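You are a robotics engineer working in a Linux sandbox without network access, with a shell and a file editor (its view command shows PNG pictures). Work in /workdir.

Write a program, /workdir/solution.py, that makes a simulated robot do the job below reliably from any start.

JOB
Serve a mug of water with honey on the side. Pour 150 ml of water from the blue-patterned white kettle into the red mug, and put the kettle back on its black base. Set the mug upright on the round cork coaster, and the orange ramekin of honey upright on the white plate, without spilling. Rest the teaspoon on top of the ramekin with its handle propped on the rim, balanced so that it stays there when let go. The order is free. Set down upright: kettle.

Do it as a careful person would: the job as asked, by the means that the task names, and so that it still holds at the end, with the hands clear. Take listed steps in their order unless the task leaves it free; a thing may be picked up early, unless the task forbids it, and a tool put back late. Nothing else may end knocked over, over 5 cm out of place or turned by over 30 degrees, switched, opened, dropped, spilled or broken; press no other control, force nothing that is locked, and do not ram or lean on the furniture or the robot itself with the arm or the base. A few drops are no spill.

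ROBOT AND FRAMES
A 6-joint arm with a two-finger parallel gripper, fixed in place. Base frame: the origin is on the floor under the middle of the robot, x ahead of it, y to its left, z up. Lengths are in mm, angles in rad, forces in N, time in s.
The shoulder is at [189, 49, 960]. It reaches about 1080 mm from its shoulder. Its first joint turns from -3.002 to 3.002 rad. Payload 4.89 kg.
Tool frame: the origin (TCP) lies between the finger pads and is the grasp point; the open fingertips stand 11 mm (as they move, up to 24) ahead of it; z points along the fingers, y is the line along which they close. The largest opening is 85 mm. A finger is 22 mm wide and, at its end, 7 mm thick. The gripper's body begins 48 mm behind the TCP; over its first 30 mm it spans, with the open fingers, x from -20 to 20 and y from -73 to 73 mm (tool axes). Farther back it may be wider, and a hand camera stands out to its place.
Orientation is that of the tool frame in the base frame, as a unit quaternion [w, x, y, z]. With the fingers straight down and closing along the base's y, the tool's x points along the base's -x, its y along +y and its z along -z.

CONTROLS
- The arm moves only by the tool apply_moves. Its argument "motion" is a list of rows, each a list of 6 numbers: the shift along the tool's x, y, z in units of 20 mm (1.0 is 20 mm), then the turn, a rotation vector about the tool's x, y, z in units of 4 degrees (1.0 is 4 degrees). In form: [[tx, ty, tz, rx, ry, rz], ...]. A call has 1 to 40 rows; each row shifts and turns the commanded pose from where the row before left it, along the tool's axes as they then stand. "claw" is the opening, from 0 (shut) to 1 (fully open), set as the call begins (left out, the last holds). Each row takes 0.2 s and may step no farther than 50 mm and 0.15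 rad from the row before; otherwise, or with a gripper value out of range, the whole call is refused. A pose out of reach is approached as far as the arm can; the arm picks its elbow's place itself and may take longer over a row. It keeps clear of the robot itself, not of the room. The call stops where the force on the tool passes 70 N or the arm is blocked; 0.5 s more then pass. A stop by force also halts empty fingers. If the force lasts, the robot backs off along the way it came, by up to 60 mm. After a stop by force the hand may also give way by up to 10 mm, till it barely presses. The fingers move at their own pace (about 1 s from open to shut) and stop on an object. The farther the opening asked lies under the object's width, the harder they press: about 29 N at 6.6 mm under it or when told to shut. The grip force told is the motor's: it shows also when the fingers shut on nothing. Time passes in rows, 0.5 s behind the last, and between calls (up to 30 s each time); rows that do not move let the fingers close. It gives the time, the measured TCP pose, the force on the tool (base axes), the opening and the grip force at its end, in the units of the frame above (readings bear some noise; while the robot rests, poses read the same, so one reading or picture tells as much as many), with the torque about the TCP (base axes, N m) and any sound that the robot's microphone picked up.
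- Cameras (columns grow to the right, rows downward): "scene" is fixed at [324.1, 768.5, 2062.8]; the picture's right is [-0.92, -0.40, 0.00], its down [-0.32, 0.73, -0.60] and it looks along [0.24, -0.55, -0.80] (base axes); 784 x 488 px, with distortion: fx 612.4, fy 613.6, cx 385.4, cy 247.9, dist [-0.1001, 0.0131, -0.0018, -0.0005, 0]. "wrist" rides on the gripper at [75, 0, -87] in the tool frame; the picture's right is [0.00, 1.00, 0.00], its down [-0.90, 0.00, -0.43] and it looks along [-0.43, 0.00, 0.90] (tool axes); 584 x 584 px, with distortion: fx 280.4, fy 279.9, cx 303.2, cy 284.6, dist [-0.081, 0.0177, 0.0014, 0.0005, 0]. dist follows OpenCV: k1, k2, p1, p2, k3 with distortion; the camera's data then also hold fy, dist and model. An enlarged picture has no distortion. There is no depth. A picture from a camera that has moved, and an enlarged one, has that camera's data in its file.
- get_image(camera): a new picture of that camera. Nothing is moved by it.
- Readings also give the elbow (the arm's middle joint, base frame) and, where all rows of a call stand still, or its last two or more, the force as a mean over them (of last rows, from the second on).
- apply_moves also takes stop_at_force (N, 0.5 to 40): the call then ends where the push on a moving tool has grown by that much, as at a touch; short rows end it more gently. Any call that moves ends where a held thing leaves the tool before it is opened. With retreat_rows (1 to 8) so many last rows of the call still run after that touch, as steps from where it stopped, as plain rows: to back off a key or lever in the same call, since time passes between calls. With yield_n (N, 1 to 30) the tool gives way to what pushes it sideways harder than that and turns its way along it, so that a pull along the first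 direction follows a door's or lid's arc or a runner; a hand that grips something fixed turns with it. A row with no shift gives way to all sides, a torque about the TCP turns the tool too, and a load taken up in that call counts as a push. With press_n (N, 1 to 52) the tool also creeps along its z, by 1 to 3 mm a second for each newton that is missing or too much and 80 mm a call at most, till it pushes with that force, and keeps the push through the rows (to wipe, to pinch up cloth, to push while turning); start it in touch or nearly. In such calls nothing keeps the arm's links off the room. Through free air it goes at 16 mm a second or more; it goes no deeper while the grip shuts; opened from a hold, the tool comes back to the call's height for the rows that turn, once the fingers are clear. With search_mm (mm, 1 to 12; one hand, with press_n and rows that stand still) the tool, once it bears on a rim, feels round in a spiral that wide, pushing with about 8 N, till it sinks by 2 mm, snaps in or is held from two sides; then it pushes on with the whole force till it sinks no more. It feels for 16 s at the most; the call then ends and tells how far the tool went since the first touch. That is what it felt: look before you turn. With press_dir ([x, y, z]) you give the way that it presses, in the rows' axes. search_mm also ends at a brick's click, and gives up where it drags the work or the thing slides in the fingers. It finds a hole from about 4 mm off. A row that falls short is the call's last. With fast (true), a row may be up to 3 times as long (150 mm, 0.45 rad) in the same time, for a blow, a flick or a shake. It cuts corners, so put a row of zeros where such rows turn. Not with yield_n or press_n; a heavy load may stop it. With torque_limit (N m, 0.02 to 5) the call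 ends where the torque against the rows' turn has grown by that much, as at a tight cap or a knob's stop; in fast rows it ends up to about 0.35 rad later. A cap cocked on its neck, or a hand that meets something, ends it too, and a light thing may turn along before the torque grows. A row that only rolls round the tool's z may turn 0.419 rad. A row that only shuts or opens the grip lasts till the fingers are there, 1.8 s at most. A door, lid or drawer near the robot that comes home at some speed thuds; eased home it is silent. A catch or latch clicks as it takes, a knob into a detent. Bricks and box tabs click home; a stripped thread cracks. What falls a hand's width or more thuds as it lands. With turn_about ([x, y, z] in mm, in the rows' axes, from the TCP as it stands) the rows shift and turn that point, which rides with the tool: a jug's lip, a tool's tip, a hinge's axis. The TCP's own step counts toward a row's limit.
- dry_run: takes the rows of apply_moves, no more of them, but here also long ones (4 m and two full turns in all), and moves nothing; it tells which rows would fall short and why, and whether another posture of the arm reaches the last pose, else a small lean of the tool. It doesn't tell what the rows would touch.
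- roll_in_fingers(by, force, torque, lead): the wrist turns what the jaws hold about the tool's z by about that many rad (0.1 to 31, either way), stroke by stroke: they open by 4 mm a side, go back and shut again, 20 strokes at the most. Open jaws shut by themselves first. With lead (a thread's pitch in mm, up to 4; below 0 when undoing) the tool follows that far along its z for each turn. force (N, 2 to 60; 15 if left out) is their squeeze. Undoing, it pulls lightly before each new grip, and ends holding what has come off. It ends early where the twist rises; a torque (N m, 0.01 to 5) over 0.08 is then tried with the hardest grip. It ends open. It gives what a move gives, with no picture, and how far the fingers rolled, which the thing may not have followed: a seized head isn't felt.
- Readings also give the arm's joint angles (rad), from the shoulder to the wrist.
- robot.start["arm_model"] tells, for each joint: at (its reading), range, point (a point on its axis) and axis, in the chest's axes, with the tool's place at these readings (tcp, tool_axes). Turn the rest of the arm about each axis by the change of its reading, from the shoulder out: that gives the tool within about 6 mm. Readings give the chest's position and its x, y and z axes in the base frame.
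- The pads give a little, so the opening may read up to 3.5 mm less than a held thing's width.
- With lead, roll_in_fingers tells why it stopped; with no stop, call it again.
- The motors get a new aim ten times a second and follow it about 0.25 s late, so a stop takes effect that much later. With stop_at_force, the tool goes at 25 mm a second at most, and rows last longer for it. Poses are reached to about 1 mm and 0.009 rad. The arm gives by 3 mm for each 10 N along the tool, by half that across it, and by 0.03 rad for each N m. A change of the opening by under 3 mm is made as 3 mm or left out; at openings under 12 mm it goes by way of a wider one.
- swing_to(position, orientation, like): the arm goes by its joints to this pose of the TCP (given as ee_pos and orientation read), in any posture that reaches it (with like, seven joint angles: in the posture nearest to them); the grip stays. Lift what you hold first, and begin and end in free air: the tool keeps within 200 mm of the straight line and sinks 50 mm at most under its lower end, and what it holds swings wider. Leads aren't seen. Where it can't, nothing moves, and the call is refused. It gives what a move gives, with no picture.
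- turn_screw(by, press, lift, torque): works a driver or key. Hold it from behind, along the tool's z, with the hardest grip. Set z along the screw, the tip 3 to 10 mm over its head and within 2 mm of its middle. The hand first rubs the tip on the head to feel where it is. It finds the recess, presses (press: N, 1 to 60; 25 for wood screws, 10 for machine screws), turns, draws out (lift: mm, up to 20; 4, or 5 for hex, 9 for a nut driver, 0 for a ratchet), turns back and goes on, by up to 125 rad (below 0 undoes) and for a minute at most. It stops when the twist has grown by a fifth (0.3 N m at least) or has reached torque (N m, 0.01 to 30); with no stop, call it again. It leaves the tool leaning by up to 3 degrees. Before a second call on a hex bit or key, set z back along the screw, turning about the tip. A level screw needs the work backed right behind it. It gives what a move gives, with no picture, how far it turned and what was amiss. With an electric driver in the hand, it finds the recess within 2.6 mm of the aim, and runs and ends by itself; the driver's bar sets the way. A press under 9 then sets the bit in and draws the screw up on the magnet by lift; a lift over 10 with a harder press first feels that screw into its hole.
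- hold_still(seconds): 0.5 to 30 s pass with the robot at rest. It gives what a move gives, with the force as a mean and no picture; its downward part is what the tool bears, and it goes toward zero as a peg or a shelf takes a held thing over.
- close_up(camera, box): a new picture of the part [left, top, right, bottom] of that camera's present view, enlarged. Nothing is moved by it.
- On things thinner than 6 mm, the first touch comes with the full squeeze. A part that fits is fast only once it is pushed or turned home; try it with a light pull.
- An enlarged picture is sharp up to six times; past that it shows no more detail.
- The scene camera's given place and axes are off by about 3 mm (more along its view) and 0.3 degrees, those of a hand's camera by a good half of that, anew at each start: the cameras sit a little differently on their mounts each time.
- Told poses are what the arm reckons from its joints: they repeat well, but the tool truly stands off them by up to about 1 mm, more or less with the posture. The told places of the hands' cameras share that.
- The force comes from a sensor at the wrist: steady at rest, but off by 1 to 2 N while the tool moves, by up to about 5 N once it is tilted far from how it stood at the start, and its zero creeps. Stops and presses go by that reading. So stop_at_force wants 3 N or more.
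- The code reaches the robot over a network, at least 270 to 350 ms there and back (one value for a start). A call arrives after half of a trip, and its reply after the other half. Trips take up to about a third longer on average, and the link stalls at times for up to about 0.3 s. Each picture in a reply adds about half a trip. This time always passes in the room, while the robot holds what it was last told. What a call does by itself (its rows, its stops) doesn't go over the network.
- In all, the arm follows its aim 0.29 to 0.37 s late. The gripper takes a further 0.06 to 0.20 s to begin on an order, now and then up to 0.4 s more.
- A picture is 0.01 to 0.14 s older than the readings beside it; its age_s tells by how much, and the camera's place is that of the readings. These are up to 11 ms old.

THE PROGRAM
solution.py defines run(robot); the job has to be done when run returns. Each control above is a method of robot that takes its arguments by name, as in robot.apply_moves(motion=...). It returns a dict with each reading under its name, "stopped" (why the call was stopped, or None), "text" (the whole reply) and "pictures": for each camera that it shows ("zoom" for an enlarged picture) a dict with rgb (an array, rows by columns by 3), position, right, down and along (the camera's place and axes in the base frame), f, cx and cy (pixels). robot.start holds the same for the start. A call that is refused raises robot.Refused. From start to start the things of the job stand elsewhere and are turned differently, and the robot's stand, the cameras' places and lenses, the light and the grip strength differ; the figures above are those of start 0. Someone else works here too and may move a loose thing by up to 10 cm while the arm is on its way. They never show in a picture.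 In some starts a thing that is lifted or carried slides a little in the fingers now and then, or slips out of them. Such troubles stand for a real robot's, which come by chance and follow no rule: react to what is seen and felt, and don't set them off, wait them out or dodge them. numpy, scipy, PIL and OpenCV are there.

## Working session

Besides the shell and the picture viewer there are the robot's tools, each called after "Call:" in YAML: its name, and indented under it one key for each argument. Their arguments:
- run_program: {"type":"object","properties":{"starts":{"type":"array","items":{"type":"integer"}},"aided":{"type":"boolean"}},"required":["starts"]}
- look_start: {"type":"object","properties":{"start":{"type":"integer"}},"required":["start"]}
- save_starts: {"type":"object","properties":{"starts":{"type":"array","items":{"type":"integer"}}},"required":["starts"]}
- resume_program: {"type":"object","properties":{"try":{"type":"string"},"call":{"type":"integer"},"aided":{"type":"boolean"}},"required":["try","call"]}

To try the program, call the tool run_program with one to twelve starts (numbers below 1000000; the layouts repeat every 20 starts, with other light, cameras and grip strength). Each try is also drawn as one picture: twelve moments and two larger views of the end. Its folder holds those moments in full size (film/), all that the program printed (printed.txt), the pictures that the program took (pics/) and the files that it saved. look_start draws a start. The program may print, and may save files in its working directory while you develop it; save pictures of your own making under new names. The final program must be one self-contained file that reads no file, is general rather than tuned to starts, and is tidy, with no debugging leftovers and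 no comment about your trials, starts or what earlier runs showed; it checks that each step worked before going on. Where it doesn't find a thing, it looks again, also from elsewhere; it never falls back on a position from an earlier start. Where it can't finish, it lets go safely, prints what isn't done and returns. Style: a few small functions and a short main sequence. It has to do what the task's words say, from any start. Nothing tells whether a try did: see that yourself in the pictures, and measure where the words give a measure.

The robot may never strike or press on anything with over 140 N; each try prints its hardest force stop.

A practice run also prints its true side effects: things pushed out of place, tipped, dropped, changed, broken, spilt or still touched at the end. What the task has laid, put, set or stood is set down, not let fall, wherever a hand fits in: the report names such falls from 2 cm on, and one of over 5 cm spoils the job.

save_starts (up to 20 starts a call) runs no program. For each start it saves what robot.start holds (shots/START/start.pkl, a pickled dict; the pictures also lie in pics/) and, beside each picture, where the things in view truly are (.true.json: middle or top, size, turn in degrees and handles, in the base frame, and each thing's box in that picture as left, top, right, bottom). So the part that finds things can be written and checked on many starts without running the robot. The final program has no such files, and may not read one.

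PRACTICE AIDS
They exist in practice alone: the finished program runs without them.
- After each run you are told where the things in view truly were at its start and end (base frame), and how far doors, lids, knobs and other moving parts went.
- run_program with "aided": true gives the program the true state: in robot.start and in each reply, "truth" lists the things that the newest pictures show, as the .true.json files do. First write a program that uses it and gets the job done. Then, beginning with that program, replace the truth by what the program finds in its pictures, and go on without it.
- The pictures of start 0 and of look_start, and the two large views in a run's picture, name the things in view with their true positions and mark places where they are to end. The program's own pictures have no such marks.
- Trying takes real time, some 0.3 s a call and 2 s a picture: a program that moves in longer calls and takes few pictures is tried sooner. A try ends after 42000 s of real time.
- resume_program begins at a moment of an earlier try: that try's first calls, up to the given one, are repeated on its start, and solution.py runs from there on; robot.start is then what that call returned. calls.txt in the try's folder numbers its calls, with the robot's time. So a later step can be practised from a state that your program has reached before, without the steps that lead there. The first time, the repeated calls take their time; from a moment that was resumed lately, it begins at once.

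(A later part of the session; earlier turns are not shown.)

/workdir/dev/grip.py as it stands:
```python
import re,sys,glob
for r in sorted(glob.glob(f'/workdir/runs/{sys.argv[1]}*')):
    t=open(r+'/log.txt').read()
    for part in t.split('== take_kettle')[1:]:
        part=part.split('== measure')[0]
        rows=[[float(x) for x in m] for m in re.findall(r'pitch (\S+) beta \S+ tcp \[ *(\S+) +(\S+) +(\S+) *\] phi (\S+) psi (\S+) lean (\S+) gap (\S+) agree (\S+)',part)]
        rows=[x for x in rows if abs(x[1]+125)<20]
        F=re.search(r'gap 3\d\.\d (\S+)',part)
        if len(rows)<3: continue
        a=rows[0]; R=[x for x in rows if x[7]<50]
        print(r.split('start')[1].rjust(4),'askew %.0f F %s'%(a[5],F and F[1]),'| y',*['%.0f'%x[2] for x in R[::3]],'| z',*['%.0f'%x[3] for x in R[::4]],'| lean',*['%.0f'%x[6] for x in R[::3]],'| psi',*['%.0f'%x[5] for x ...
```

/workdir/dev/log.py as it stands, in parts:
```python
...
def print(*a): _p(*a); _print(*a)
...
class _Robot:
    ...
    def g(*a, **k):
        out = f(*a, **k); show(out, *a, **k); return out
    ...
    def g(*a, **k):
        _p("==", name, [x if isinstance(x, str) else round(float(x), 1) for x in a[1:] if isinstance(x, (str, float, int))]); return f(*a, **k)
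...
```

```bash
cd /workdir/tmp; cat > w5.py <<'E'
import numpy as np,sys
from multiprocessing import Pool
class World:
    def __init__(s,seed):
        r=s.r=np.random.default_rng(seed); s.k=19.3*(1+.1*r.normal()); s.th0=r.uniform(61,72); s.p=r.choice([1.5,2]); s.tau={1.5:8.1,2:15.8}[s.p]*np.exp(.12*r.normal())
        s.t=0;s.V=0;s.th=20;s.creep=0;s.off=0;s.q=[];s.steps=0;s.bias=0
    def go(s,dt):
        v=[]
        for _ in range(int(round(dt*10))):
            s.t+=.1
            while s.q and s.q[0][0]<=s.t: s.th=s.q.pop(0)[1]
            s.V+=.1*30/s.tau*(max(s.k*(s.th-s.th0)-s.V,0)/30)**s.p
            s.creep=s.creep*np.exp(-.1/6)+4*np.sqrt(1-np.exp(-.2/6))*s.r.normal(); v.append(s.creep+s.off-s.V)
        return np.mean(v)
    def move(s,d):
        s.go(.2); n=int(abs(d)/3)+1; th=s.th; s.steps+=1
        if d>0 and s.r.random()<.2: d-=s.r.uniform(0,1.3)*d
        for i in range(2*n): s.q.append((s.t+.33+.1*i,th+d*(i+1)/2/n))
        s.go(.2*n+.5); s.off=22*s.r.normal(); t=s.t; s.go(.3); return t
    def weigh(s,rows=5):
        s.go(.2); v=s.go(.2*rows)+1.8*np.sqrt(5/rows)*s.r.normal(); s.go(.5); t=s.t; s.go(.3); return v,t-.5-.1*rows
    def track(s): s.go(1.2); return s.th+s.bias+.45*s.r.normal()
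class Gauge:
    def __init__(s,P):
        s.P=P;r=s.r=np.random.default_rng(0); n=s.n=4000
        s.onset=r.uniform(55,85,n); s.k=19.3*(1+P['ks']*r.normal(size=n)); s.out=np.zeros(n); s.head=np.full(n,-1e3); s.t=0; s.zero=np.zeros(n); s.var=1e6
    def run_to(s,t):
        n=int((t-s.t)*5)+1
        for _ in range(n):
            q=(t-s.t)/n*.0225*np.maximum(s.head,0)**1.5; s.head-=q; s.out+=q
        s.t=t
    def tilted(s,t,tilt):
        s.run_to(t); s.onset+=s.P['walk']*s.r.normal(size=s.n); s.head=s.k*(tilt+s.P['jit']*s.r.normal(size=s.n)-s.onset)-s.out; s.var=1e6; s.zero=None
    def weighed(s,load,t):
        dt=t-s.t; s.run_to(t)
        if s.zero is None: s.zero=load+s.out; s.var=s.P['R']; return
        e=load+s.out-s.zero
        if s.P['kal']: s.var+=s.P['Q']*dt; S=s.var+s.P['R']; s.zero=s.zero+s.var/S*e; s.var*=s.P['R']/S
        else: S=s.P['S']; s.zero=load+s.out
        w=np.exp(-e*e/2/S)+1e-4; i=s.r.choice(s.n,s.n,p=w/w.sum())
        s.onset,s.k,s.out,s.head,s.zero=(a[i] for a in (s.onset,s.k,s.out,s.head,s.zero))
def pour(w,g,amount,P):
    goal=g.out.mean()+amount; tilt=w.track(); g.t=w.t; g.onset+=.6*g.r.normal(size=g.n); w.bias=.4*w.r.normal()
    for _ in range(80):
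        H=min(P['a']*(goal-g.out.mean())+P['b'],P['H'])
        step=min(np.quantile(g.onset+(g.out+H)/g.k,.05)-tilt,18 if tilt<35 else 9)
        if step>P['least']:
            t=w.move(step); wet=tilt+step>np.quantile(g.onset+g.out/g.k,.01)
            if wet: first=w.weigh(P['rows1'])
            tilt=w.track(); g.tilted(t-.3,tilt)
            if not wet: continue
            g.weighed(*first)
        g.weighed(*w.weigh(P['rows']))
        q=.0225*np.mean(np.maximum(g.head,0)**1.5)
        if g.out.mean()+q*(1.9+.5*(1+.2*P['rows']))>goal: break
    t=w.move(-25); g.tilted(t-1.9,0); w.go(1); w.th=20; w.q=[]
def trial(a):
    seed,P=a; w=World(seed); g=Gauge(P); pour(w,g,P['aim'],P); V,t,n=w.V,w.t,w.steps; m=w.r.uniform(10,40); pour(w,g,m,P)
    return V-P['aim'],t,n,w.V-V-m,w.t-t
base=dict(ks=.1,walk=.1,jit=.45,R=4,Q=3,S=16,kal=0,a=.5,b=25,H=70,least=1.2,rows=5,rows1=5,aim=140)
def ev(**k):
    P=dict(base,**k); R=np.array(pool.map(trial,[(s,P) for s in range(300)]))
    print(k,'first %.1f +- %.1f max %.0f t %.0f steps %.1f | top-up %.1f +- %.1f max %.0f t %.0f'%(R[:,0].mean(),R[:,0].std(),R[:,0].max(),R[:,1].mean(),R[:,2].mean(),R[:,3].mean(),R[:,3].std(),R[:,3].max(),R[:,4].mean()),flush=True)
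if __name__=='__main__':
    pool=Pool(2)
    for k in eval(sys.argv[1]): ev(**k)
E
time python3 w5.py "[{},dict(kal=1),dict(H=50),dict(H=100),dict(H=100,a=.8),dict(H=130,a=.8,least=2),dict(least=2),dict(least=.7),dict(rows1=2),dict(rows=3,rows1=3),dict(S=25),dict(S=10)]"
```

```text
{} first -5.3 +- 19.0 max 49 t 185 steps 11.7 | top-up -4.6 +- 11.3 max 34 t 138
{'kal': 1} first -4.4 +- 19.4 max 42 t 185 steps 11.7 | top-up -4.1 +- 10.8 max 27 t 134
{'H': 50} first -2.9 +- 19.0 max 71 t 197 steps 14.2 | top-up -4.9 +- 12.3 max 29 t 136
{'H': 100} first -2.4 +- 16.7 max 42 t 174 steps 10.2 | top-up -5.5 +- 10.9 max 25 t 137
{'H': 100, 'a': 0.8} first 2.6 +- 16.0 max 70 t 136 steps 9.4 | top-up -1.8 +- 9.7 max 26 t 107
{'H': 130, 'a': 0.8, 'least': 2} first -5.4 +- 18.1 max 55 t 173 steps 7.7 | top-up -7.8 +- 11.2 max 20 t 143
{'least': 2} first -29.5 +- 20.4 max 33 t 198 steps 10.0 | top-up -12.8 +- 12.3 max 24 t 161
{'least': 0.7} first 2.7 +- 18.4 max 63 t 128 steps 13.1 | top-up 1.6 +- 9.5 max 32 t 72
{'rows1': 2} first -4.6 +- 21.2 max 42 t 184 steps 11.7 | top-up -5.1 +- 11.2 max 29 t 139
{'rows': 3, 'rows1': 3} first -4.4 +- 19.8 max 58 t 158 steps 11.9 | top-up -4.7 +- 11.5 max 34 t 116
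{'S': 25} first -4.2 +- 19.1 max 42 t 188 steps 11.8 | top-up -4.8 +- 11.6 max 26 t 137
{'S': 10} first -5.7 +- 19.4 max 46 t 185 steps 11.7 | top-up -4.2 +- 11.4 max 24 t 140
real	3m36.466s
user	7m7.578s
sys	0m0.083s
```

```bash
cd /workdir/tmp; sed -i 's/range(300)/range(200)/' w5.py; time python3 w5.py "[dict(a=1,b=b,H=H,least=l) for b,H,l in ((20,110,1),(35,110,1),(35,110,2),(50,110,2),(50,110,2.5),(35,140,2),(50,140,2.5),(50,180,2.5),(35,80,1.5),(50,80,2))]"
```

```text
{'a': 1, 'b': 20, 'H': 110, 'least': 1} first 3.9 +- 15.1 max 64 t 110 steps 9.0 | top-up 0.1 +- 9.7 max 23 t 94
{'a': 1, 'b': 35, 'H': 110, 'least': 1} first 5.1 +- 15.4 max 67 t 58 steps 9.2 | top-up 3.4 +- 9.5 max 35 t 37
{'a': 1, 'b': 35, 'H': 110, 'least': 2} first 2.9 +- 14.8 max 57 t 96 steps 8.8 | top-up 1.1 +- 9.2 max 30 t 76
{'a': 1, 'b': 50, 'H': 110, 'least': 2} first 7.3 +- 16.5 max 67 t 64 steps 9.1 | top-up 6.6 +- 9.5 max 42 t 37
{'a': 1, 'b': 50, 'H': 110, 'least': 2.5} first 5.1 +- 16.2 max 62 t 83 steps 8.9 | top-up 5.8 +- 11.3 max 42 t 48
{'a': 1, 'b': 35, 'H': 140, 'least': 2} first 5.4 +- 15.1 max 61 t 101 steps 7.8 | top-up 0.2 +- 9.0 max 22 t 73
{'a': 1, 'b': 50, 'H': 140, 'least': 2.5} first 7.7 +- 15.9 max 58 t 83 steps 7.9 | top-up 4.4 +- 10.0 max 31 t 47
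{'a': 1, 'b': 50, 'H': 180, 'least': 2.5} first 10.6 +- 15.9 max 57 t 64 steps 7.4 | top-up 4.5 +- 10.3 max 46 t 50
{'a': 1, 'b': 35, 'H': 80, 'least': 1.5} first 4.6 +- 17.0 max 69 t 97 steps 11.1 | top-up 3.3 +- 8.8 max 31 t 61
{'a': 1, 'b': 50, 'H': 80, 'least': 2} first 6.3 +- 16.7 max 83 t 80 steps 10.9 | top-up 6.9 +- 11.6 max 46 t 37
real	0m50.027s
user	1m36.536s
sys	0m0.040s
```

```bash
cd /workdir/tmp; python3 - <<'E'
s=open('w5.py').read()
s=s.replace("def __init__(s,seed):","def __init__(s,seed,P):\n        s.P=P").replace("19.3*(1+.1*r.normal()); s.th0","19.3*(1+P['wk']*r.normal()); s.th0").replace("r.choice([1.5,2])","r.choice(P['wp'])").replace("np.exp(.12*r.normal())","np.exp(P['wt']*r.normal())")
s=s.replace("+4*np.sqrt(1-","+s.P['wc']*np.sqrt(1-").replace("s.r.random()<.2","s.r.random()<s.P['ws']").replace("+.45*s.r.normal()\nclass","+s.P['wj']*s.r.normal()\nclass").replace("World(seed)","World(seed,P)")
s=s.replace("base=dict(","base=dict(wk=.1,wp=[1.5,2],wt=.12,wc=4,ws=.2,wj=.45,n=4000,").replace("a=.5,b=25,H=70,least=1.2","a=1,b=35,H=110,least=1.5").replace("n=s.n=4000","n=s.n=P['n']")
open('w5.py','w').write(s)
E
time python3 w5.py "[{},dict(wk=0,ks=0),dict(wp=[1.5]),dict(wp=[2]),dict(wp=[1.5],wt=0),dict(wc=0),dict(wc=0,S=7),dict(ws=0),dict(wj=0,jit=0),dict(n=20000),dict(kal=1),dict(wk=0,ks=0,wp=[1.5],wt=0),dict(jit=1),dict(jit=1,S=12)]"
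```

```text
{} first 4.6 +- 15.6 max 70 t 74 steps 9.0 | top-up 2.1 +- 9.2 max 32 t 58
{'wk': 0, 'ks': 0} first 4.8 +- 14.3 max 46 t 68 steps 9.0 | top-up 2.8 +- 9.0 max 29 t 54
{'wp': [1.5]} first 4.3 +- 16.0 max 56 t 79 steps 8.9 | top-up 1.5 +- 8.5 max 28 t 56
{'wp': [2]} first 8.2 +- 16.9 max 56 t 77 steps 9.1 | top-up 2.3 +- 9.2 max 30 t 57
{'wp': [1.5], 'wt': 0} first 3.9 +- 16.1 max 56 t 77 steps 8.9 | top-up 1.4 +- 9.4 max 31 t 61
{'wc': 0} first 6.8 +- 12.1 max 43 t 75 steps 9.0 | top-up 1.4 +- 7.6 max 30 t 54
{'wc': 0, 'S': 7} first 5.5 +- 10.7 max 36 t 74 steps 8.9 | top-up 2.1 +- 6.5 max 21 t 57
{'ws': 0} first 5.1 +- 14.7 max 57 t 69 steps 8.1 | top-up 1.5 +- 9.1 max 31 t 61
{'wj': 0, 'jit': 0} first 4.6 +- 15.1 max 55 t 55 steps 9.1 | top-up 2.2 +- 7.8 max 29 t 36
{'n': 20000} first 5.0 +- 15.7 max 71 t 73 steps 9.0 | top-up 2.6 +- 8.6 max 32 t 65
{'kal': 1} first 5.0 +- 14.6 max 60 t 74 steps 9.0 | top-up 1.7 +- 8.6 max 33 t 54
{'wk': 0, 'ks': 0, 'wp': [1.5], 'wt': 0} first 4.5 +- 14.9 max 50 t 68 steps 8.9 | top-up 1.1 +- 9.4 max 31 t 50
{'jit': 1} first 2.6 +- 15.5 max 74 t 112 steps 9.1 | top-up 0.3 +- 10.1 max 26 t 97
{'jit': 1, 'S': 12} first 2.6 +- 16.3 max 93 t 115 steps 9.1 | top-up -0.1 +- 9.3 max 25 t 91
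real	1m28.645s
user	2m51.436s
sys	0m0.724s
```

```bash
cd /workdir/tmp; python3 - <<'E'
s=open('w5.py').read()
s=s.replace("V,t,n=w.V,w.t,w.steps;","V,t,n=w.V,w.t,w.steps; g.run_to(w.t); E=g.out.mean(); sd=g.out.std();").replace("w.V-V-m,w.t-t","w.V-V-m,w.t-t,V-E,sd")
s=s.replace("R[:,4].mean()),flush","R[:,4].mean()),'est err %.1f +- %.1f (own sd %.1f)'%(R[:,5].mean(),R[:,5].std(),R[:,6].mean()),flush")
s=s.replace("g.tilted(t-1.9,0)","g.tilted(t-2.3+.4,0)")
open('w5.py','w').write(s)
E
time python3 w5.py "[{},dict(wc=0,S=7),dict(wc=0,S=7,wp=[1.5],wt=0,wk=0,ks=0,wj=0,jit=0,ws=0),dict(kal=1,Q=5),dict(kal=1,Q=1.5)]"
```

```text
{} first 4.6 +- 15.6 max 70 t 74 steps 9.0 | top-up 2.1 +- 9.2 max 32 t 58 est err 5.2 +- 15.1 (own sd 14.1)
{'wc': 0, 'S': 7} first 5.5 +- 10.7 max 36 t 74 steps 8.9 | top-up 2.1 +- 6.5 max 21 t 57 est err 6.3 +- 9.9 (own sd 9.6)
{'wc': 0, 'S': 7, 'wp': [1.5], 'wt': 0, 'wk': 0, 'ks': 0, 'wj': 0, 'jit': 0, 'ws': 0} first 4.9 +- 9.0 max 30 t 47 steps 7.9 | top-up 3.9 +- 6.4 max 21 t 31 est err 3.4 +- 7.8 (own sd 7.9)
{'kal': 1, 'Q': 5} first 5.5 +- 14.6 max 73 t 76 steps 9.1 | top-up 2.1 +- 8.7 max 33 t 52 est err 6.1 +- 13.8 (own sd 16.6)
{'kal': 1, 'Q': 1.5} first 4.7 +- 15.2 max 56 t 78 steps 9.0 | top-up 2.6 +- 8.4 max 34 t 53 est err 5.3 +- 15.1 (own sd 12.4)
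real	0m21.102s
user	0m41.168s
sys	0m0.029s
```

```bash
cd /workdir/tmp; python3 - <<'E'
s=open('w5.py').read()
s=s.replace("if step>P['least']:","if step>P['least'] and .0225*np.mean(np.maximum(g.head,0)**1.5)<P['ebb']:")
s=s.replace("base=dict(wk=.1,wp=[1.5,2],wt=.12","base=dict(ebb=4,H0=110,wk=.05,wp=[1.5,2],wt=.08").replace("ks=.1","ks=.05").replace("kal=0","kal=1").replace("least=1.5","least=.8")
s=s.replace("+P['b'],P['H'])","+P['b'],P['H'] if g.onset.std()<1.5 else P['H0'])")
open('w5.py','w').write(s)
E
time python3 w5.py "[dict(ebb=e,H=H,H0=H0,b=b) for e,H,H0,b in ((99,110,110,30),(4,110,110,30),(2.5,110,110,30),(4,160,110,30),(2.5,160,110,30),(4,160,70,30),(2.5,160,70,30),(4,160,150,30),(2.5,160,150,30),(2.5,160,110,20),(1.5,160,110,20),(2.5,160,110,45))]"
```

```text
{'ebb': 99, 'H': 110, 'H0': 110, 'b': 30} first 5.0 +- 14.8 max 50 t 58 steps 9.2 | top-up 1.7 +- 9.0 max 27 t 38 est err 5.0 +- 13.8 (own sd 14.3)
{'ebb': 4, 'H': 110, 'H0': 110, 'b': 30} first 6.7 +- 13.6 max 46 t 59 steps 9.2 | top-up 2.8 +- 9.1 max 30 t 38 est err 6.1 +- 12.6 (own sd 13.5)
{'ebb': 2.5, 'H': 110, 'H0': 110, 'b': 30} first 7.8 +- 13.7 max 59 t 65 steps 9.1 | top-up 2.8 +- 8.7 max 32 t 39 est err 6.7 +- 12.8 (own sd 13.1)
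{'ebb': 4, 'H': 160, 'H0': 110, 'b': 30} first 6.6 +- 13.7 max 49 t 59 steps 9.0 | top-up 2.8 +- 9.3 max 29 t 38 est err 6.6 +- 12.5 (own sd 13.3)
{'ebb': 2.5, 'H': 160, 'H0': 110, 'b': 30} first 7.1 +- 14.3 max 59 t 64 steps 8.9 | top-up 2.6 +- 8.7 max 32 t 38 est err 6.8 +- 12.9 (own sd 12.9)
{'ebb': 4, 'H': 160, 'H0': 70, 'b': 30} first 3.2 +- 17.0 max 51 t 70 steps 10.8 | top-up 1.2 +- 8.1 max 28 t 39 est err 4.1 +- 16.3 (own sd 14.7)
{'ebb': 2.5, 'H': 160, 'H0': 70, 'b': 30} first 4.0 +- 15.9 max 53 t 72 steps 10.5 | top-up 2.3 +- 8.6 max 36 t 39 est err 4.8 +- 15.2 (own sd 13.9)
{'ebb': 4, 'H': 160, 'H0': 150, 'b': 30} first 8.5 +- 13.5 max 48 t 56 steps 8.0 | top-up 1.9 +- 8.4 max 29 t 38 est err 7.9 +- 12.1 (own sd 12.7)
{'ebb': 2.5, 'H': 160, 'H0': 150, 'b': 30} first 8.4 +- 15.1 max 54 t 58 steps 8.0 | top-up 2.6 +- 8.3 max 32 t 39 est err 7.4 +- 13.4 (own sd 12.3)
{'ebb': 2.5, 'H': 160, 'H0': 110, 'b': 20} first 7.0 +- 12.8 max 50 t 99 steps 8.9 | top-up 0.3 +- 8.9 max 25 t 79 est err 7.7 +- 12.8 (own sd 13.1)
{'ebb': 1.5, 'H': 160, 'H0': 110, 'b': 20} first 5.8 +- 13.6 max 44 t 97 steps 8.8 | top-up -0.8 +- 7.2 max 20 t 75 est err 6.6 +- 13.6 (own sd 12.9)
{'ebb': 2.5, 'H': 160, 'H0': 110, 'b': 45} first 9.3 +- 14.1 max 56 t 56 steps 8.8 | top-up 8.7 +- 10.8 max 38 t 33 est err 7.3 +- 12.2 (own sd 12.9)
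real	0m47.863s
user	1m33.369s
sys	0m0.039s
```

```bash
cd /workdir/tmp; cat > w6.py <<'E'
from w5 import *
HEADS=np.arange(.1,300)
def left(t): return (HEADS**-.5+.0112*t)**-2
def let_run(w,step,amount,P,wet):
    t0=w.move(step)-.3; first,t1=w.weigh(); tilt=w.track()
    while True:
        load,t=w.weigh(); t-=t0
        drops=left(t1-t0)-left(t)
        run,head=(np.interp(first-load,drops,x) for x in (HEADS-left(t+2),left(t+2)))
        if not wet and first-load<P['thr']: return 0,P['dryhead'],tilt
        if run+.0225*head**1.5>amount or (head<P['ebb'] and t>P['tmin']): return run,head,tilt
def pour(w,amount,P,brim):
    tilt=w.track(); w.bias=.4*w.r.normal(); poured=0; head=0; wet=brim is not None; brim=brim or P['dry']
    for _ in range(40):
        if tilt<brim-P['near']:
            w.move(min(18 if tilt<35 else 9,brim-1-tilt)); tilt=w.track(); continue
        step=brim-tilt+min(amount-poured+P['b'],P['H'] if wet else P['H0'])/19.3
        run,head,tilt=let_run(w,max(step,.5),amount-poured,P,wet); poured+=run; brim=tilt-head/19.3; wet|=run>0
        if poured>amount-P['close']: break
    w.move(-25); w.go(1); w.th=20; w.q=[]; return brim
def trial(a):
    seed,P=a; w=World(seed,P); brim=pour(w,P['aim'],P,None); V,t,n=w.V,w.t,w.steps; m=w.r.uniform(10,40); pour(w,m,P,brim)
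    return V-P['aim'],t,n,w.V-V-m,w.t-t
def ev(**k):
    P=dict(dict(base,thr=7,dryhead=5,ebb=25,tmin=0,dry=60,near=2,b=25,H=140,H0=100,close=6,aim=135),**k); R=np.array(pool.map(trial,[(s,P) for s in range(1000)]))
    print(k,'first %.1f +- %.1f q99 %.0f t %.0f steps %.1f | top-up %.1f +- %.1f q99 %.0f t %.0f'%(R[:,0].mean(),R[:,0].std(),np.quantile(R[:,0],.99),R[:,1].mean(),R[:,2].mean(),R[:,3].mean(),R[:,3].std(),np.quantile(R[:,3],.99),R[:,4].mean()),flush=True)
if __name__=='__main__':
    pool=Pool(2)
    for k in eval(sys.argv[1]): ev(**k)
E
time python3 w6.py "[{},dict(tmin=8),dict(tmin=12),dict(tmin=8,ebb=20,b=25),dict(tmin=8,ebb=15,b=20),dict(tmin=8,H0=70),dict(tmin=8,H0=130),dict(tmin=8,thr=10),dict(tmin=8,thr=5),dict(tmin=8,close=10),dict(tmin=8,b=15),dict(tmin=8,b=35),dict(tmin=8,H=90)]"
```

```text
{} first 13.9 +- 17.2 q99 55 t 50 steps 9.6 | top-up 8.0 +- 11.2 q99 36 t 33
{'tmin': 8} first 12.2 +- 15.8 q99 54 t 53 steps 9.5 | top-up 6.1 +- 10.0 q99 31 t 35
{'tmin': 12} first 11.3 +- 15.4 q99 49 t 58 steps 9.3 | top-up 6.0 +- 9.9 q99 30 t 36
{'tmin': 8, 'ebb': 20, 'b': 25} first 12.1 +- 16.2 q99 54 t 54 steps 9.4 | top-up 6.3 +- 9.9 q99 31 t 35
{'tmin': 8, 'ebb': 15, 'b': 20} first 11.0 +- 15.6 q99 51 t 58 steps 9.4 | top-up 3.3 +- 9.3 q99 27 t 36
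{'tmin': 8, 'H0': 70} first 14.3 +- 16.7 q99 54 t 60 steps 10.5 | top-up 5.6 +- 9.9 q99 29 t 34
{'tmin': 8, 'H0': 130} first 13.5 +- 16.0 q99 57 t 49 steps 8.9 | top-up 6.2 +- 10.4 q99 34 t 34
{'tmin': 8, 'thr': 10} first 14.3 +- 16.4 q99 56 t 54 steps 9.6 | top-up 6.2 +- 10.2 q99 32 t 35
{'tmin': 8, 'thr': 5} first 10.9 +- 15.8 q99 52 t 54 steps 9.4 | top-up 5.9 +- 10.2 q99 31 t 35
{'tmin': 8, 'close': 10} first 10.4 +- 15.6 q99 54 t 53 steps 9.4 | top-up 4.9 +- 10.6 q99 31 t 34
{'tmin': 8, 'b': 15} first 10.1 +- 15.4 q99 48 t 57 steps 9.8 | top-up 2.0 +- 9.6 q99 26 t 37
{'tmin': 8, 'b': 35} first 15.6 +- 16.3 q99 59 t 51 steps 9.3 | top-up 10.6 +- 11.4 q99 37 t 33
{'tmin': 8, 'H': 90} first 10.8 +- 15.4 q99 50 t 57 steps 9.8 | top-up 6.2 +- 10.3 q99 31 t 35
real	0m26.234s
user	0m51.792s
sys	0m0.046s
```

```bash
cd /workdir/tmp; cat > w7.py <<'E'
from w5 import *
HEADS=np.arange(-300.,300); K=19.3
def left(t): return HEADS/(1+.0112*t*np.maximum(HEADS,0)**.5)**2
def let_run(w,step,amount,P,B):
    t0=w.move(step)-.3; first,t1=w.weigh(); tilt=w.track()
    belief=np.exp(-.5*((tilt-HEADS/K-B[0])/np.hypot(B[1],P['jit']))**2)+1e-4
    while True:
        load,t=w.weigh(); t-=t0
        odds=belief*np.exp(-.5*((first-load-left(t1-t0)+left(t))/P['sd'])**2); odds/=odds.sum()
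        head=odds@left(t+2); run=odds@HEADS-head
        if run+.0225*max(head,0)**1.5>amount or head<P['ebb']:
            B[:]=tilt-head/K,np.sqrt(odds@(left(t+2)-head)**2)/K; return run,tilt
def pour(w,amount,P,B):
    tilt=w.track(); w.bias=.4*w.r.normal(); poured=0
    for _ in range(40):
        low=B[0]-P['z']*B[1]
        if tilt<low-P['near']:
            w.move(min(18 if tilt<35 else 9,low-P['near']+2-tilt)); tilt=w.track(); continue
        run,tilt=let_run(w,max(low-tilt+min(amount-poured+P['b'],P['H'])/K,.5),amount-poured,P,B); poured+=run
        if poured>amount-P['close']: break
    w.move(-25); w.go(1); w.th=20; w.q=[]
def trial(a):
    seed,P=a; w=World(seed,P); B=[66.5,3.5]; pour(w,P['aim'],P,B); V,t,n=w.V,w.t,w.steps; m=w.r.uniform(10,45); pour(w,m,P,B)
    return V-P['aim'],t,n,w.V-V-m,w.t-t
def ev(**k):
    P=dict(dict(base,sd=5.5,jit=.7,z=1,ebb=20,near=4,b=20,H=130,close=6,aim=125),**k); R=np.array(pool.map(trial,[(s,P) for s in range(1000)]))
    print(k,'first %.1f +- %.1f q99 %.0f t %.0f steps %.1f | top-up %.1f +- %.1f q99 %.0f t %.0f'%(R[:,0].mean(),R[:,0].std(),np.quantile(R[:,0],.99),R[:,1].mean(),R[:,2].mean(),R[:,3].mean(),R[:,3].std(),np.quantile(R[:,3],.99),R[:,4].mean()),flush=True)
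if __name__=='__main__':
    pool=Pool(2)
    for k in eval(sys.argv[1]): ev(**k)
E
time python3 w7.py "[{},dict(wp=[1.5]),dict(wp=[2]),dict(ebb=15),dict(ebb=25,b=25),dict(ebb=25,b=30),dict(H=100),dict(H=150),dict(jit=.5),dict(jit=1),dict(sd=4.5),dict(sd=7),dict(close=10),dict(b=15),dict(b=30),dict(z=.5),dict(z=1.5)]"
```

```text
{} first 8.5 +- 13.8 q99 41 t 46 steps 8.5 | top-up 2.9 +- 9.4 q99 26 t 34
{'wp': [1.5]} first 6.6 +- 12.8 q99 39 t 44 steps 8.4 | top-up 3.0 +- 9.5 q99 28 t 33
{'wp': [2]} first 10.4 +- 14.7 q99 45 t 46 steps 8.6 | top-up 3.0 +- 9.2 q99 26 t 34
{'ebb': 15} first 8.1 +- 13.2 q99 41 t 48 steps 8.3 | top-up 2.9 +- 9.1 q99 25 t 34
{'ebb': 25, 'b': 25} first 9.5 +- 14.5 q99 45 t 43 steps 8.5 | top-up 5.0 +- 10.3 q99 31 t 32
{'ebb': 25, 'b': 30} first 10.6 +- 14.6 q99 43 t 42 steps 8.4 | top-up 6.6 +- 10.7 q99 33 t 32
{'H': 100} first 6.5 +- 13.9 q99 40 t 49 steps 9.1 | top-up 3.3 +- 9.4 q99 26 t 34
{'H': 150} first 9.4 +- 14.1 q99 43 t 44 steps 8.3 | top-up 2.8 +- 9.2 q99 27 t 34
{'jit': 0.5} first 8.2 +- 13.9 q99 41 t 45 steps 8.5 | top-up 2.7 +- 10.0 q99 27 t 34
{'jit': 1} first 8.9 +- 13.8 q99 41 t 46 steps 8.5 | top-up 3.1 +- 9.4 q99 26 t 34
{'sd': 4.5} first 8.9 +- 13.6 q99 42 t 46 steps 8.5 | top-up 3.2 +- 10.0 q99 28 t 34
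{'sd': 7} first 8.0 +- 14.0 q99 41 t 46 steps 8.5 | top-up 2.6 +- 9.6 q99 27 t 34
{'close': 10} first 6.3 +- 13.7 q99 38 t 45 steps 8.3 | top-up 0.6 +- 9.8 q99 27 t 33
{'b': 15} first 7.7 +- 13.6 q99 40 t 47 steps 8.7 | top-up 1.4 +- 9.3 q99 24 t 35
{'b': 30} first 11.0 +- 14.2 q99 44 t 43 steps 8.3 | top-up 6.3 +- 10.6 q99 33 t 32
{'z': 0.5} first 11.6 +- 15.4 q99 51 t 42 steps 8.2 | top-up 3.3 +- 9.5 q99 28 t 33
{'z': 1.5} first 6.2 +- 14.0 q99 40 t 49 steps 8.9 | top-up 2.1 +- 9.4 q99 29 t 35
real	0m33.636s
user	1m5.886s
sys	0m0.072s
```

```bash
cd /workdir; python3 dev/grip.py 017 | cut -c1-250; sed -n '/== take_kettle/,$p' runs/017_start12/log.txt | grep -v load | cut -c1-190 | head -62
```

```text
   0 askew 6 F agree | y 3 5 3 5 4 4 4 4 3 3 | z 114 114 107 105 105 102 100 | lean -1 -4 -2 -3 -3 -4 -3 -3 -4 -5 | psi 3 -4 2 1 2 1 3 -0 0 -1 | phi 55 55 70 84 84 62 52 | a 0.76
  12 askew 10 F agree | y 2 1 -2 -1 -6 -7 | z 114 104 96 99 | lean -3 -7 -6 -8 -9 -14 | psi 8 -2 5 4 3 3 | phi 51 46 63 72 | a 0.63
  14 askew 11 F agree | y 2 1 2 3 2 2 3 2 1 0 | z 113 111 105 103 103 98 97 97 | lean -2 -6 -5 -7 -8 -8 -9 -10 -10 -10 | psi 6 -0 4 3 4 3 2 -1 0 2 | phi 54 53 72 80 82 51 48 47 | a 0.82
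  16 askew 10 F 23.2 | y 2 3 3 3 2 4 3 3 1 0 | z 113 111 109 110 110 108 102 101 | lean -2 -7 -5 -7 -9 -11 -11 -12 -12 -13 | psi 8 -3 3 4 6 4 5 1 6 7 | phi 53 51 70 86 92 72 50 47 | a 0.64
  18 askew 5 F agree | y 3 3 4 3 3 4 3 4 3 | z 113 111 107 105 105 102 96 | lean -2 -3 -3 -2 -2 -2 -4 -4 -3 | psi 2 -2 2 2 2 1 1 -1 1 | phi 57 58 72 84 84 61 55 | a 0.90
  19 askew 9 F 41.4 | y 3 2 3 2 2 3 3 3 3 2 | z 116 111 105 104 104 104 102 101 | lean -2 -6 -6 -7 -9 -9 -9 -9 -11 -9 | psi 8 -1 5 5 5 4 3 2 -2 2 | phi 60 60 75 81 82 65 61 60 | a 0.85
   2 askew 5 F 25.1 | y 1 -0 0 0 -1 -0 0 0 -1 | z 114 107 99 96 98 94 92 | lean -1 -2 -4 -4 -4 -3 -4 -4 -5 | psi 4 0 1 2 3 2 1 2 -2 | phi 53 48 65 70 74 46 43 | a 0.64
   3 askew 5 F agree | y 2 2 2 2 3 4 4 3 3 3 | z 111 109 113 122 122 121 127 127 | lean -1 -3 -3 -4 -4 -6 -5 -4 -5 -4 | psi 3 -1 1 2 2 2 2 1 -2 -2 | phi 50 48 66 105 105 106 72 72 | a 0.60
   5 askew 9 F agree | y 2 2 3 3 2 2 3 2 2 | z 113 112 107 105 105 99 97 | lean -2 -7 -6 -9 -10 -10 -10 -12 -12 | psi 7 -1 5 6 6 6 4 4 6 | phi 55 55 71 80 82 52 48 | a 0.77
   7 askew 11 F agree | y 2 2 1 2 1 2 2 0 -1 -2 | z 114 111 113 114 114 110 106 | lean -3 -6 -6 -10 -12 -12 -10 -10 -11 -10 | psi 7 -2 3 4 8 5 2 -1 -0 2 | phi 51 48 68 95 96 65 48 | a 0.58
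 59 109.1 == take_kettle []
 62 113.3 kettle [1110.   -36.5  930.5] tilt 0.5 pitch 0.5 beta 36.7 tcp [-451.5  319.6  195.5] phi -90.3 psi 53.3 lean 29.5 gap 30.1 agree 0.98 err c [ 6.4 -1.  -0.4] h [ 5.2 -1.2  0.6] til
 62 113.3 spot_kettle (array([1110. ,  -36.5,  931. ]), np.float64(36.7))
 67 128.5 kettle [1106.2  -36.2  929.8] tilt 0.1 pitch 0.1 beta 37.2 tcp [-135.5   95.1  116.4] phi 55.0 psi 9.6 lean -0.0 gap 54.1 agree 0.95 err c [ 2.2 -1.  -1.2] h [ 1.4 -2.  -0.9] tilt 
 69 133.5     apply_moves  None [1006.7, -109.0, 1047.0] F [-3.7, -3.4, -0.2] gap 54.1 0.1 []
 70 136.7     apply_moves  None [1007.4, -108.0, 1045.9] F [-5.1, -3.8, -2.6] gap 36.5 21.7 []
 73 142.1 kettle [1093.3  -33.   970.1] tilt 4.5 pitch 3.8 beta 39.8 tcp [-122.4    1.9  113.7] phi 51.3 psi 7.6 lean -3.0 gap 39.0 agree 0.82 err c [ 2.3 -1.2 -1.8] h [ 1.2 -1.2 -0.9] tilt 
 75 147.1 kettle [ 940.   -51.2 1003.6] tilt 20.6 pitch 20.6 beta 59.8 tcp [-122.5    2.3  113.8] phi 50.7 psi 0.3 lean -5.7 gap 39.7 agree 0.63 err c [ 2.1  0.3 -1.8] h [ 1.8 -1.2 -1.6] til
 75 147.1 == pour [143.0, 1454.5]
 75 147.1 == peek ['mug', 20.0, 225.0]
 77 155.7 kettle [ 485.6  270.8 1021.4] tilt 20.9 pitch 20.9 beta 133.8 tcp [-122.6    2.5  113. ] phi 50.1 psi -1.1 lean -6.8 gap 40.0 agree 0.70 err c [ 0.3  1.9 -2.1] h [ 1.3  2.8 -0.3] t
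 78 155.7 spot mug 130 score 0.88 [772.8 299.7 915. ] err [-1.2 -0.9  0. ] dyaw -7.6 tilt 0
 85 175.6 CAL before 1400.5 [1453.5 1398.4 1394.3 1373.9 1400.5 1382.1]
 86 175.6 kettle [ 817.   108.7 1082.9] tilt 22.5 pitch 22.5 beta 104.5 tcp [-122.5    0.7  109.2] phi 47.2 psi -2.3 lean -6.7 gap 39.7 agree 0.79 err c [ 0.8  2.1 -1.4] h [ 2.5  1.4 -0.8] t
 88 179.3 kettle [ 827.8   90.6 1110. ] tilt 40.8 pitch 40.8 beta 99.8 tcp [-122.9   -1.6  103.6] phi 46.4 psi 2.5 lean -5.3 gap 35.5 agree 0.86 err c [ 1.1  2.3 -1.4] h [ 2.4  0.4 -2. ] til
 90 182.3 kettle [ 811.9   82.8 1105.3] tilt 49.0 pitch 49.0 beta 98.3 tcp [-122.8   -1.8  101.8] phi 47.7 psi 3.3 lean -5.9 gap 32.6 agree 0.87 err c [ 1.3  1.2 -2.3] h [ 2.4  1.7 -1.5] til
 92 185.2 kettle [ 808.    95.4 1083.7] tilt 52.8 pitch 52.8 beta 97.2 tcp [-123.5   -1.8  100.2] phi 53.4 psi 5.3 lean -5.8 gap 27.2 agree 0.96 err c [ 3.2  2.7 -2.2] h [ 1.8  0.6 -1.7] til
 94 188.1 kettle [ 794.1   93.3 1072.8] tilt 57.4 pitch 57.4 beta 96.2 tcp [-123.7   -1.    97.5] phi 57.9 psi 3.5 lean -8.1 gap 22.4 agree 0.94 err c [ 1.4  0.5 -1.8] h [ 2.4  0.7 -1.5] til
 96 191.1 kettle [ 795.5   97.3 1075.7] tilt 61.6 pitch 61.6 beta 95.0 tcp [-124.1   -1.4   96.4] phi 63.1 psi 3.6 lean -9.3 gap 17.9 agree 0.87 err c [ 2.8 -0.7 -3.2] h [ 3.1  1.7 -2.1] til
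 98 194.1 kettle [ 791.4  106.4 1079.6] tilt 62.3 pitch 62.3 beta 95.3 tcp [-124.4   -1.    98.2] phi 72.0 psi 4.5 lean -8.5 gap 15.7 agree 0.90 err c [ 1.8  1.9 -2.3] h [ 1.9 -0.1 -1.8] til
100 197.2 kettle [ 789.2   87.7 1087.2] tilt 70.7 pitch 70.7 beta 96.9 tcp [-124.8   -3.9   99.2] phi 72.1 psi 2.1 lean -7.9 gap 15.4 agree 0.90 err c [-0.4  2.  -2.3] h [ 4.   0.5 -1.3] til
102 200.8 kettle [ 799.6   89.7 1093.3] tilt 73.2 pitch 73.2 beta 96.5 tcp [-124.7   -4.9   99.5] phi 72.8 psi 2.0 lean -8.3 gap 15.4 agree 0.90 err c [-0.3  2.5 -2.7] h [ 4.3 -0.9 -1.2] til
106 209.9 run 75.9 of 143.0
108 212.0 kettle [ 801.9   89.3 1100.1] tilt 76.6 pitch 76.6 beta 95.5 tcp [-124.3   -5.8   98.6] phi 71.5 psi 3.3 lean -9.0 gap 15.4 agree 0.90 err c [ 2.2  0.9 -2. ] h [ 2.9  0.4 -1.1] til
112 221.0 run 47.7 of 67.1
114 223.2 kettle [ 794.9   95.7 1105.9] tilt 77.5 pitch 77.5 beta 95.5 tcp [-124.    -6.2   98.9] phi 71.6 psi 3.5 lean -8.9 gap 15.4 agree 0.91 err c [ 2.   0.7 -2.6] h [ 2.8  0.  -0.7] til
115 226.2 run 34.7 of 19.4
115 226.2 == return_kettle []
115 226.2 == right_kettle []
117 228.7 kettle [ 790.3  109.  1092. ] tilt 53.9 pitch 53.8 beta 95.3 tcp [-123.6   -6.4   98.9] phi 71.5 psi 3.6 lean -9.3 gap 15.7 agree 0.91 err c [ 0.9  1.  -2.3] h [ 3.   0.4 -1.9] til
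119 232.2 kettle [ 792.5  100.7 1056. ] tilt 44.1 pitch 44.1 beta 92.9 tcp [-123.5   -7.3   98. ] phi 56.1 psi 3.2 lean -13.8 gap 23.0 agree 0.84 err c [ 2.6  3.  -1.6] h [ 3.1  0.8 -2.1] ti
121 235.8 kettle None 484 truth [821.0, 155.0, 1125.0]
121 235.8 Trouble: the kettle is not in the hand
121 235.8 == return_kettle []
121 235.8 == right_kettle []
123 239.3 kettle None 518 truth [831.0, 32.0, 1062.0]
123 239.3 Trouble: the kettle is not in the hand
123 239.3 == return_kettle []
123 239.3 == right_kettle []
130 255.1 CAL after 1259.0 [1318.9 1240.3 1204.6 1235.2 1275.  1280.1]
131 255.1 kettle None 489 truth [863.0, 9.0, 1132.0]
131 255.1 Trouble: the kettle is not in the hand
131 255.1 == return_kettle []
131 255.1 == right_kettle []
133 257.7 kettle None 464 truth [863.0, 19.0, 1111.0]
133 257.7 Trouble: the kettle is not in the hand
133 257.7 == set_down []
134 266.9     apply_moves STOP stopped in row 39: the force on the tool changed by as much as was asked; the commanded pose now lies on the row's line, as far along as the tool got [840.3, 3
136 271.4 == bring_mug []
138 278.7 spot coaster 140 score 0.90 [555.   60.9 915. ] err [-2.  -1.1  0. ] tilt 0
138 278.7 Trouble: there is no clear way
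140 291.0 == bring_mug []
142 293.5 spot coaster 140 score 0.72 [558.2  61.5 915. ] err [ 1.2 -0.5  0. ] tilt 0
144 296.9 spot mug 140 score 1.00 [775.1 298.8 915. ] err [ 1.2 -1.7  0. ] dyaw -5.3 tilt 0
144 296.9 == measure []
147 298.7 spot mug 8 score 1.00 [775.2 299.5 915. ] err [ 1.2 -1.   0. ] dyaw -4.7 tilt 0
147 298.7 WATER 125.4 view 57.6
147 298.7 == take_kettle []
150 303.0 kettle None 509 truth [806.0, -36.0, 1016.0]
150 303.0 spot_kettle None
153 307.6 kettle None 494 truth [806.0, -36.0, 1016.0]
153 307.6 spot_kettle None
```

```bash
cd /workdir; cat tmp/k3.py | head -40; grep -h -E "agree 0\.[56]" runs/017_start*/log.txt runs/016*/log.txt 2>/dev/null | cut -c1-170 | head -30; grep -l -E "agree 0\.[56]" runs/017_start*/log.txt; ls runs/017_start12/pics | grep png | tr '\n' ' '
```

```text
from k1 import *
def jpic(f):
    j=json.load(open(f+'.json')); j=j.get('camera',j) if isinstance(j.get('camera'),dict) else j
    p={k:(np.array(v) if isinstance(v,list) else v) for k,v in j.items()}; p['rgb']=cv2.imread(f+'.png')[...,::-1].copy(); return p
if __name__=='__main__':
  ims=[]
  for f in ('060_zoom','066_wrist'):
    p=jpic('/workdir/runs/010_start0/pics/'+f); v=S.View(p,S.View(jpic('/workdir/runs/010_start0/pics/059_wrist')).grey)
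    k=S.best_kettle(v,[shift(1034,-35.5,931)@spin('z',36.8)],np.array([0,0,90]),np.array([10,10,10,3,3,5])); print(k[:3,3],S.tilt_of(k),S.AGREE)
    c=S.bearing(put(inv(k),v.eye))
    A,Z=np.meshgrid(np.radians(c+np.arange(-70,70,.16)),np.arange(185,-5,-.2)); r=81.1-.075*Z
    P=put(k,np.stack([r*np.cos(A),r*np.sin(A),Z],-1)); uv=v.pixels(P).astype(np.float32); im=cv2.remap(p['rgb'],uv,None,cv2.INTER_LINEAR)
    d=P.reshape(-1,3)-v.eye; m=S.off_pattern(k,v.eye,d/norm(d,axis=1)[:,None]).reshape(A.shape); im[m<.25]=(255,0,0)
    for z in range(0,190,10): cv2.putText(im,str(z),(2,int((185-z)*5)+4),0,.4,(0,255,0))
    ims.append(im)
  cv2.imwrite('/workdir/tmp/m.png',np.hstack(ims)[...,::-1])
 75 147.1 kettle [ 940.   -51.2 1003.6] tilt 20.6 pitch 20.6 beta 59.8 tcp [-122.5    2.3  113.8] phi 50.7 psi 0.3 lean -5.7 gap 39.7 agree 0.63 err c [ 2.1  0.3 -1.8] h 
 70 128.4 kettle [ 938.6  -53.2 1007.6] tilt 20.7 pitch 20.7 beta 59.1 tcp [-120.5    2.3  112.3] phi 51.2 psi 1.0 lean -5.5 gap 38.9 agree 0.68 err c [ 0.5 -1.2  0.1] h 
 72 137.0 kettle [ 477.9  344.7 1025.8] tilt 20.7 pitch 20.6 beta 120.2 tcp [-120.1    2.9  110.8] phi 50.9 psi -3.0 lean -7.3 gap 38.9 agree 0.64 err c [-1.3 -2.1  1.4] 
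 81 157.4 kettle [ 814.6  113.7 1082. ] tilt 20.4 pitch 20.3 beta 105.7 tcp [-119.6    3.2  110.7] phi 50.4 psi -3.4 lean -6.9 gap 39.2 agree 0.64 err c [-1.7 -2.7  0.7] 
 83 162.0 kettle [ 823.1   92.1 1102. ] tilt 37.1 pitch 37.0 beta 101.4 tcp [-119.7    3.1  111.1] phi 51.3 psi 0.8 lean -4.9 gap 38.9 agree 0.68 err c [-2.1 -1.   1.9] h
 46  95.4 kettle [ 907.   -22.8 1006.9] tilt 22.7 pitch 22.7 beta 55.3 tcp [-121.3    1.7  111. ] phi 50.1 psi 0.1 lean -3.3 gap 39.3 agree 0.66 err c [-1.1  2.   0.5] h 
 57 124.3 kettle [ 776.4  151.8 1081.6] tilt 20.6 pitch 20.6 beta 103.9 tcp [-120.8   -0.4  106.4] phi 47.8 psi 0.2 lean -2.5 gap 38.1 agree 0.64 err c [-0.8  1.2  1.2] h
 59 127.7 kettle [ 773.2  125.9 1104.5] tilt 37.8 pitch 37.8 beta 102.4 tcp [-120.8   -0.8  106.6] phi 47.8 psi 1.7 lean -2.3 gap 38.1 agree 0.65 err c [-1.4  1.1  0.8] h
 60 115.7 kettle [ 879.4   13.7 1005.4] tilt 20.5 pitch 20.5 beta 55.9 tcp [-122.5    1.6  110.6] phi 49.8 psi 0.7 lean -2.0 gap 40.0 agree 0.60 err c [3.5 1.  1. ] h [1.
 71 143.7 kettle [ 756.3  182.2 1081.5] tilt 20.6 pitch 20.6 beta 104.5 tcp [-122.7    1.7  109.3] phi 48.2 psi -0.6 lean -2.9 gap 40.4 agree 0.63 err c [2.  2.6 0.1] h [
 73 147.3 kettle [ 762.8  158.  1104.4] tilt 38.3 pitch 38.3 beta 102.9 tcp [-122.1    1.7  108.7] phi 48.1 psi 0.8 lean -2.5 gap 40.4 agree 0.65 err c [0.6 1.9 0.3] h [1
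 75 150.3 kettle [ 761.5  152.8 1108.6] tilt 46.5 pitch 46.5 beta 102.4 tcp [-122.3    1.2  108.8] phi 49.0 psi 1.8 lean -1.7 gap 40.4 agree 0.66 err c [1.6 3.5 0.6] h [0
 60 119.3 kettle [ 938.9  -54.  1003.6] tilt 21.0 pitch 21.0 beta 58.9 tcp [-120.8    2.   113.3] phi 50.2 psi 0.5 lean -5.9 gap 39.6 agree 0.61 err c [ 0.6 -1.2  0. ] h 
 62 128.4 kettle [ 491.1  339.7 1026. ] tilt 22.3 pitch 22.2 beta 120.1 tcp [-120.6    2.1  110.3] phi 47.8 psi -3.0 lean -6.9 gap 39.9 agree 0.66 err c [ 0.1 -1.3 -0.1] 
 71 149.3 kettle [ 829.7  117.1 1082.1] tilt 20.0 pitch 20.0 beta 104.5 tcp [-120.8    1.8  110.5] phi 47.6 psi -1.9 lean -6.3 gap 39.9 agree 0.65 err c [ 0.3 -0.1 -0.1] 
 73 153.0 kettle [ 830.6   92.8 1102.8] tilt 37.1 pitch 37.1 beta 100.9 tcp [-120.4    1.5  110.9] phi 48.0 psi 1.8 lean -5.1 gap 39.9 agree 0.60 err c [ 1.3 -0.2 -0.3] h
 75 156.2 kettle [ 818.    79.7 1111.8] tilt 47.1 pitch 47.0 beta 99.7 tcp [-120.5    1.8  109.6] phi 47.7 psi 1.6 lean -5.4 gap 39.9 agree 0.58 err c [-0.4 -1.   0.2] h 
runs/017_start12/log.txt
runs/017_start16/log.txt
runs/017_start2/log.txt
runs/017_start3/log.txt
runs/017_start7/log.txt
000_scene.png 000_wrist.png 002_wrist.png 003_zoom.png 006_wrist.png 009_wrist.png 011_wrist.png 014_wrist.png 025_wrist.png 028_wrist.png 030_wrist.png 033_wrist.png 041_wrist.png 049_wrist.png 051_wrist.png 054_wrist.png 056_wrist.png 059_wrist.png 072_wrist.png 074_wrist.png 075_zoom.png 078_wrist.png 079_zoom.png 085_wrist.png 093_wrist.png 095_wrist.png 098_wrist.png 099_wrist.png 109_wrist.png 111_wrist.png 113_wrist.png 116_wrist.png 118_wrist.png 120_wrist.png 123_wrist.png 125_wrist.png 127_wrist.png 134_wrist.png 141_wrist.png 145_wrist.png 147_wrist.png 149_wrist.png 151_wrist.png 161_wrist.png 163_wrist.png 169_wrist.png 174_wrist.png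 176_wrist.png 178_wrist.png 179_zoom.png 182_wrist.png 183_zoom.png 185_wrist.png 186_zoom.png 188_wrist.png 189_zoom.png 191_wrist.png 192_zoom.png 195_wrist.png 196_zoom.png 198_wrist.png 200_wrist.png 202_wrist.png 203_zoom.png 205_wrist.png 206_zoom.png 209_wrist.png 210_zoom.png 212_wrist.png 213_zoom.png 215_wrist.png 216_zoom.png 218_wrist.png 219_zoom.png 222_wrist.png 224_wrist.png 226_wrist.png 236_wrist.png 238_wrist.png 240_wrist.png 250_wrist.png 252_wrist.png 254_wrist.png 261_wrist.png 268_wrist.png 270_wrist.png 272_wrist.png 274_wrist.png 275_zoom.png 276_zoom.png 278_wrist.png 279_zoom.png 280_zoom.png 282_wrist.png 283_zoom.png 284_zoom.png 294_wrist.png 296_wrist.png 297_zoom.png 298_zoom.png 299_zoom.png 300_zoom.png 301_zoom.png 302_zoom.png 304_wrist.png 305_zoom.png 306_zoom.png 309_wrist.png 310_zoom.png 311_zoom.png 318_wrist.png 325_wrist.png 326_zoom.png 327_zoom.png 
```

```bash
cd /workdir; cat tmp/k1.py | head -30; cat > tmp/k7.py <<'E'
from k1 import *
import sys
def pic(run,n):
    L=pickle.load(open(run+'/log.pkl','rb')); name,kw,r=L['calls'][n-1]
    return L
E
cat runs/017_start7/calls.txt | sed -n '70,80p'; ls runs/017_start7/pics | grep png | tr '\n' ' ' | cut -c1-600; cat dev/mont.py
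```

```text
import sys,pickle,glob,types,json,time
S=types.ModuleType('S'); exec(''.join(open(f).read() for f in sorted(glob.glob('/workdir/src/*.py'))),S.__dict__)
import numpy as np, cv2
from scipy.spatial.transform import Rotation
np.set_printoptions(suppress=True,precision=1,linewidth=200)
shift,spin,inv,norm,put=S.shift,S.spin,S.inv,S.norm,S.put
def views(run):
    """(hand pose, picture, truth, gap, in_hand before) for each wrist picture of a run"""
    L=pickle.load(open(f'/workdir/{run}/log.pkl','rb')); files=sorted(glob.glob(f'/workdir/{run}/pics/*_wrist.png')); out=[]
    calls=[(i,c) for i,c in enumerate(L['calls']) if c[0]=='get_image' and c[1]['camera']=='wrist']
    metas=[np.array(json.load(open(f[:-3]+'json'))['position']) for f in files]; j=len(files)-1
    for i,c in reversed(calls):
        p=dict(c[2]['pictures']['wrist'])
        while j>=0 and norm(metas[j]-p['position'])>.2: j-=1
        if j<0: break
        p['rgb']=cv2.imread(files[j])[...,::-1]; st=L['states'][i]; t=c[2].get('truth'); t=t['things'] if isinstance(t,dict) else t or []
        out.append((i+1,st,p,{x['name']:x for x in t},files[j])); j-=1
    return out[::-1]
def describe(k,hand,T):
    if k is None: return 'None'
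    h=inv(k)@hand; t=T.get('ceramic kettle')
    return 'tilt %.1f tcp %s phi %.1f psi %.1f lean %.1f'%(S.tilt_of(k),h[:3,3],np.degrees(np.arctan2(h[2,0],-h[2,1])),S.bearing(h[:,2])+90,-np.degrees(np.arcsin(h[2,2])))+(' err c %s h %s tilt %s'%(put(k,[-6.5,0,89])-t['centre'],put(k,[-125.6,0,115])-t['handles'][0],t['tilt']) if t else '')
if __name__=='__main__':
    inh=None
    for n,st,p,T,f in views(sys.argv[1]):
        if st['held']!='kettle' and st['in_hand'] is None: continue
        if inh is None: inh=st['in_hand']
        v=S.View(p); t0=time.time(); hand=st['pose']
        piv=inv(inh)[:3,3]; k0=hand@inh
        def g(p,h):
70 149.3 s apply_moves
71 149.7 s get_image
72 153.0 s apply_moves
73 153.4 s get_image
74 156.2 s apply_moves
75 156.6 s get_image
76 159.4 s apply_moves
77 159.7 s get_image
78 162.3 s apply_moves
79 162.7 s get_image
80 165.3 s apply_moves
000_scene.png 000_wrist.png 002_wrist.png 003_zoom.png 006_wrist.png 008_wrist.png 011_wrist.png 014_wrist.png 022_wrist.png 030_wrist.png 032_wrist.png 035_wrist.png 037_wrist.png 039_wrist.png 053_wrist.png 055_wrist.png 056_zoom.png 059_wrist.png 060_zoom.png 067_wrist.png 075_wrist.png 078_wrist.png 081_wrist.png 082_wrist.png 092_wrist.png 095_wrist.png 097_wrist.png 099_wrist.png 102_wrist.png 104_wrist.png 106_wrist.png 109_wrist.png 111_wrist.png 113_wrist.png 116_wrist.png 118_wrist.png 125_wrist.png 130_wrist.png 133_wrist.png 137_wrist.png 139_wrist.png 141_wrist.png 143_wrist.png 1
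import sys, cv2, numpy as np
def mont(files, out, cols=3, w=520):
    ims=[cv2.imread(f) if isinstance(f,str) else f for f in files]
    ims=[cv2.resize(i,(w,int(i.shape[0]*w/i.shape[1])),interpolation=cv2.INTER_AREA if i.shape[1]>w else cv2.INTER_CUBIC) for i in ims]
    rows=[]
    for i in range(0,len(ims),cols):
        r=ims[i:i+cols]; h=max(x.shape[0] for x in r)
        row=np.zeros((h,w*cols,3),np.uint8)
        for j,x in enumerate(r): row[:x.shape[0],j*w:j*w+w]=x
        rows.append(row)
    cv2.imwrite(out,np.vstack(rows))
if __name__=="__main__":
    mont(sys.argv[4:],sys.argv[1],int(sys.argv[2]),int(sys.argv[3]))
```

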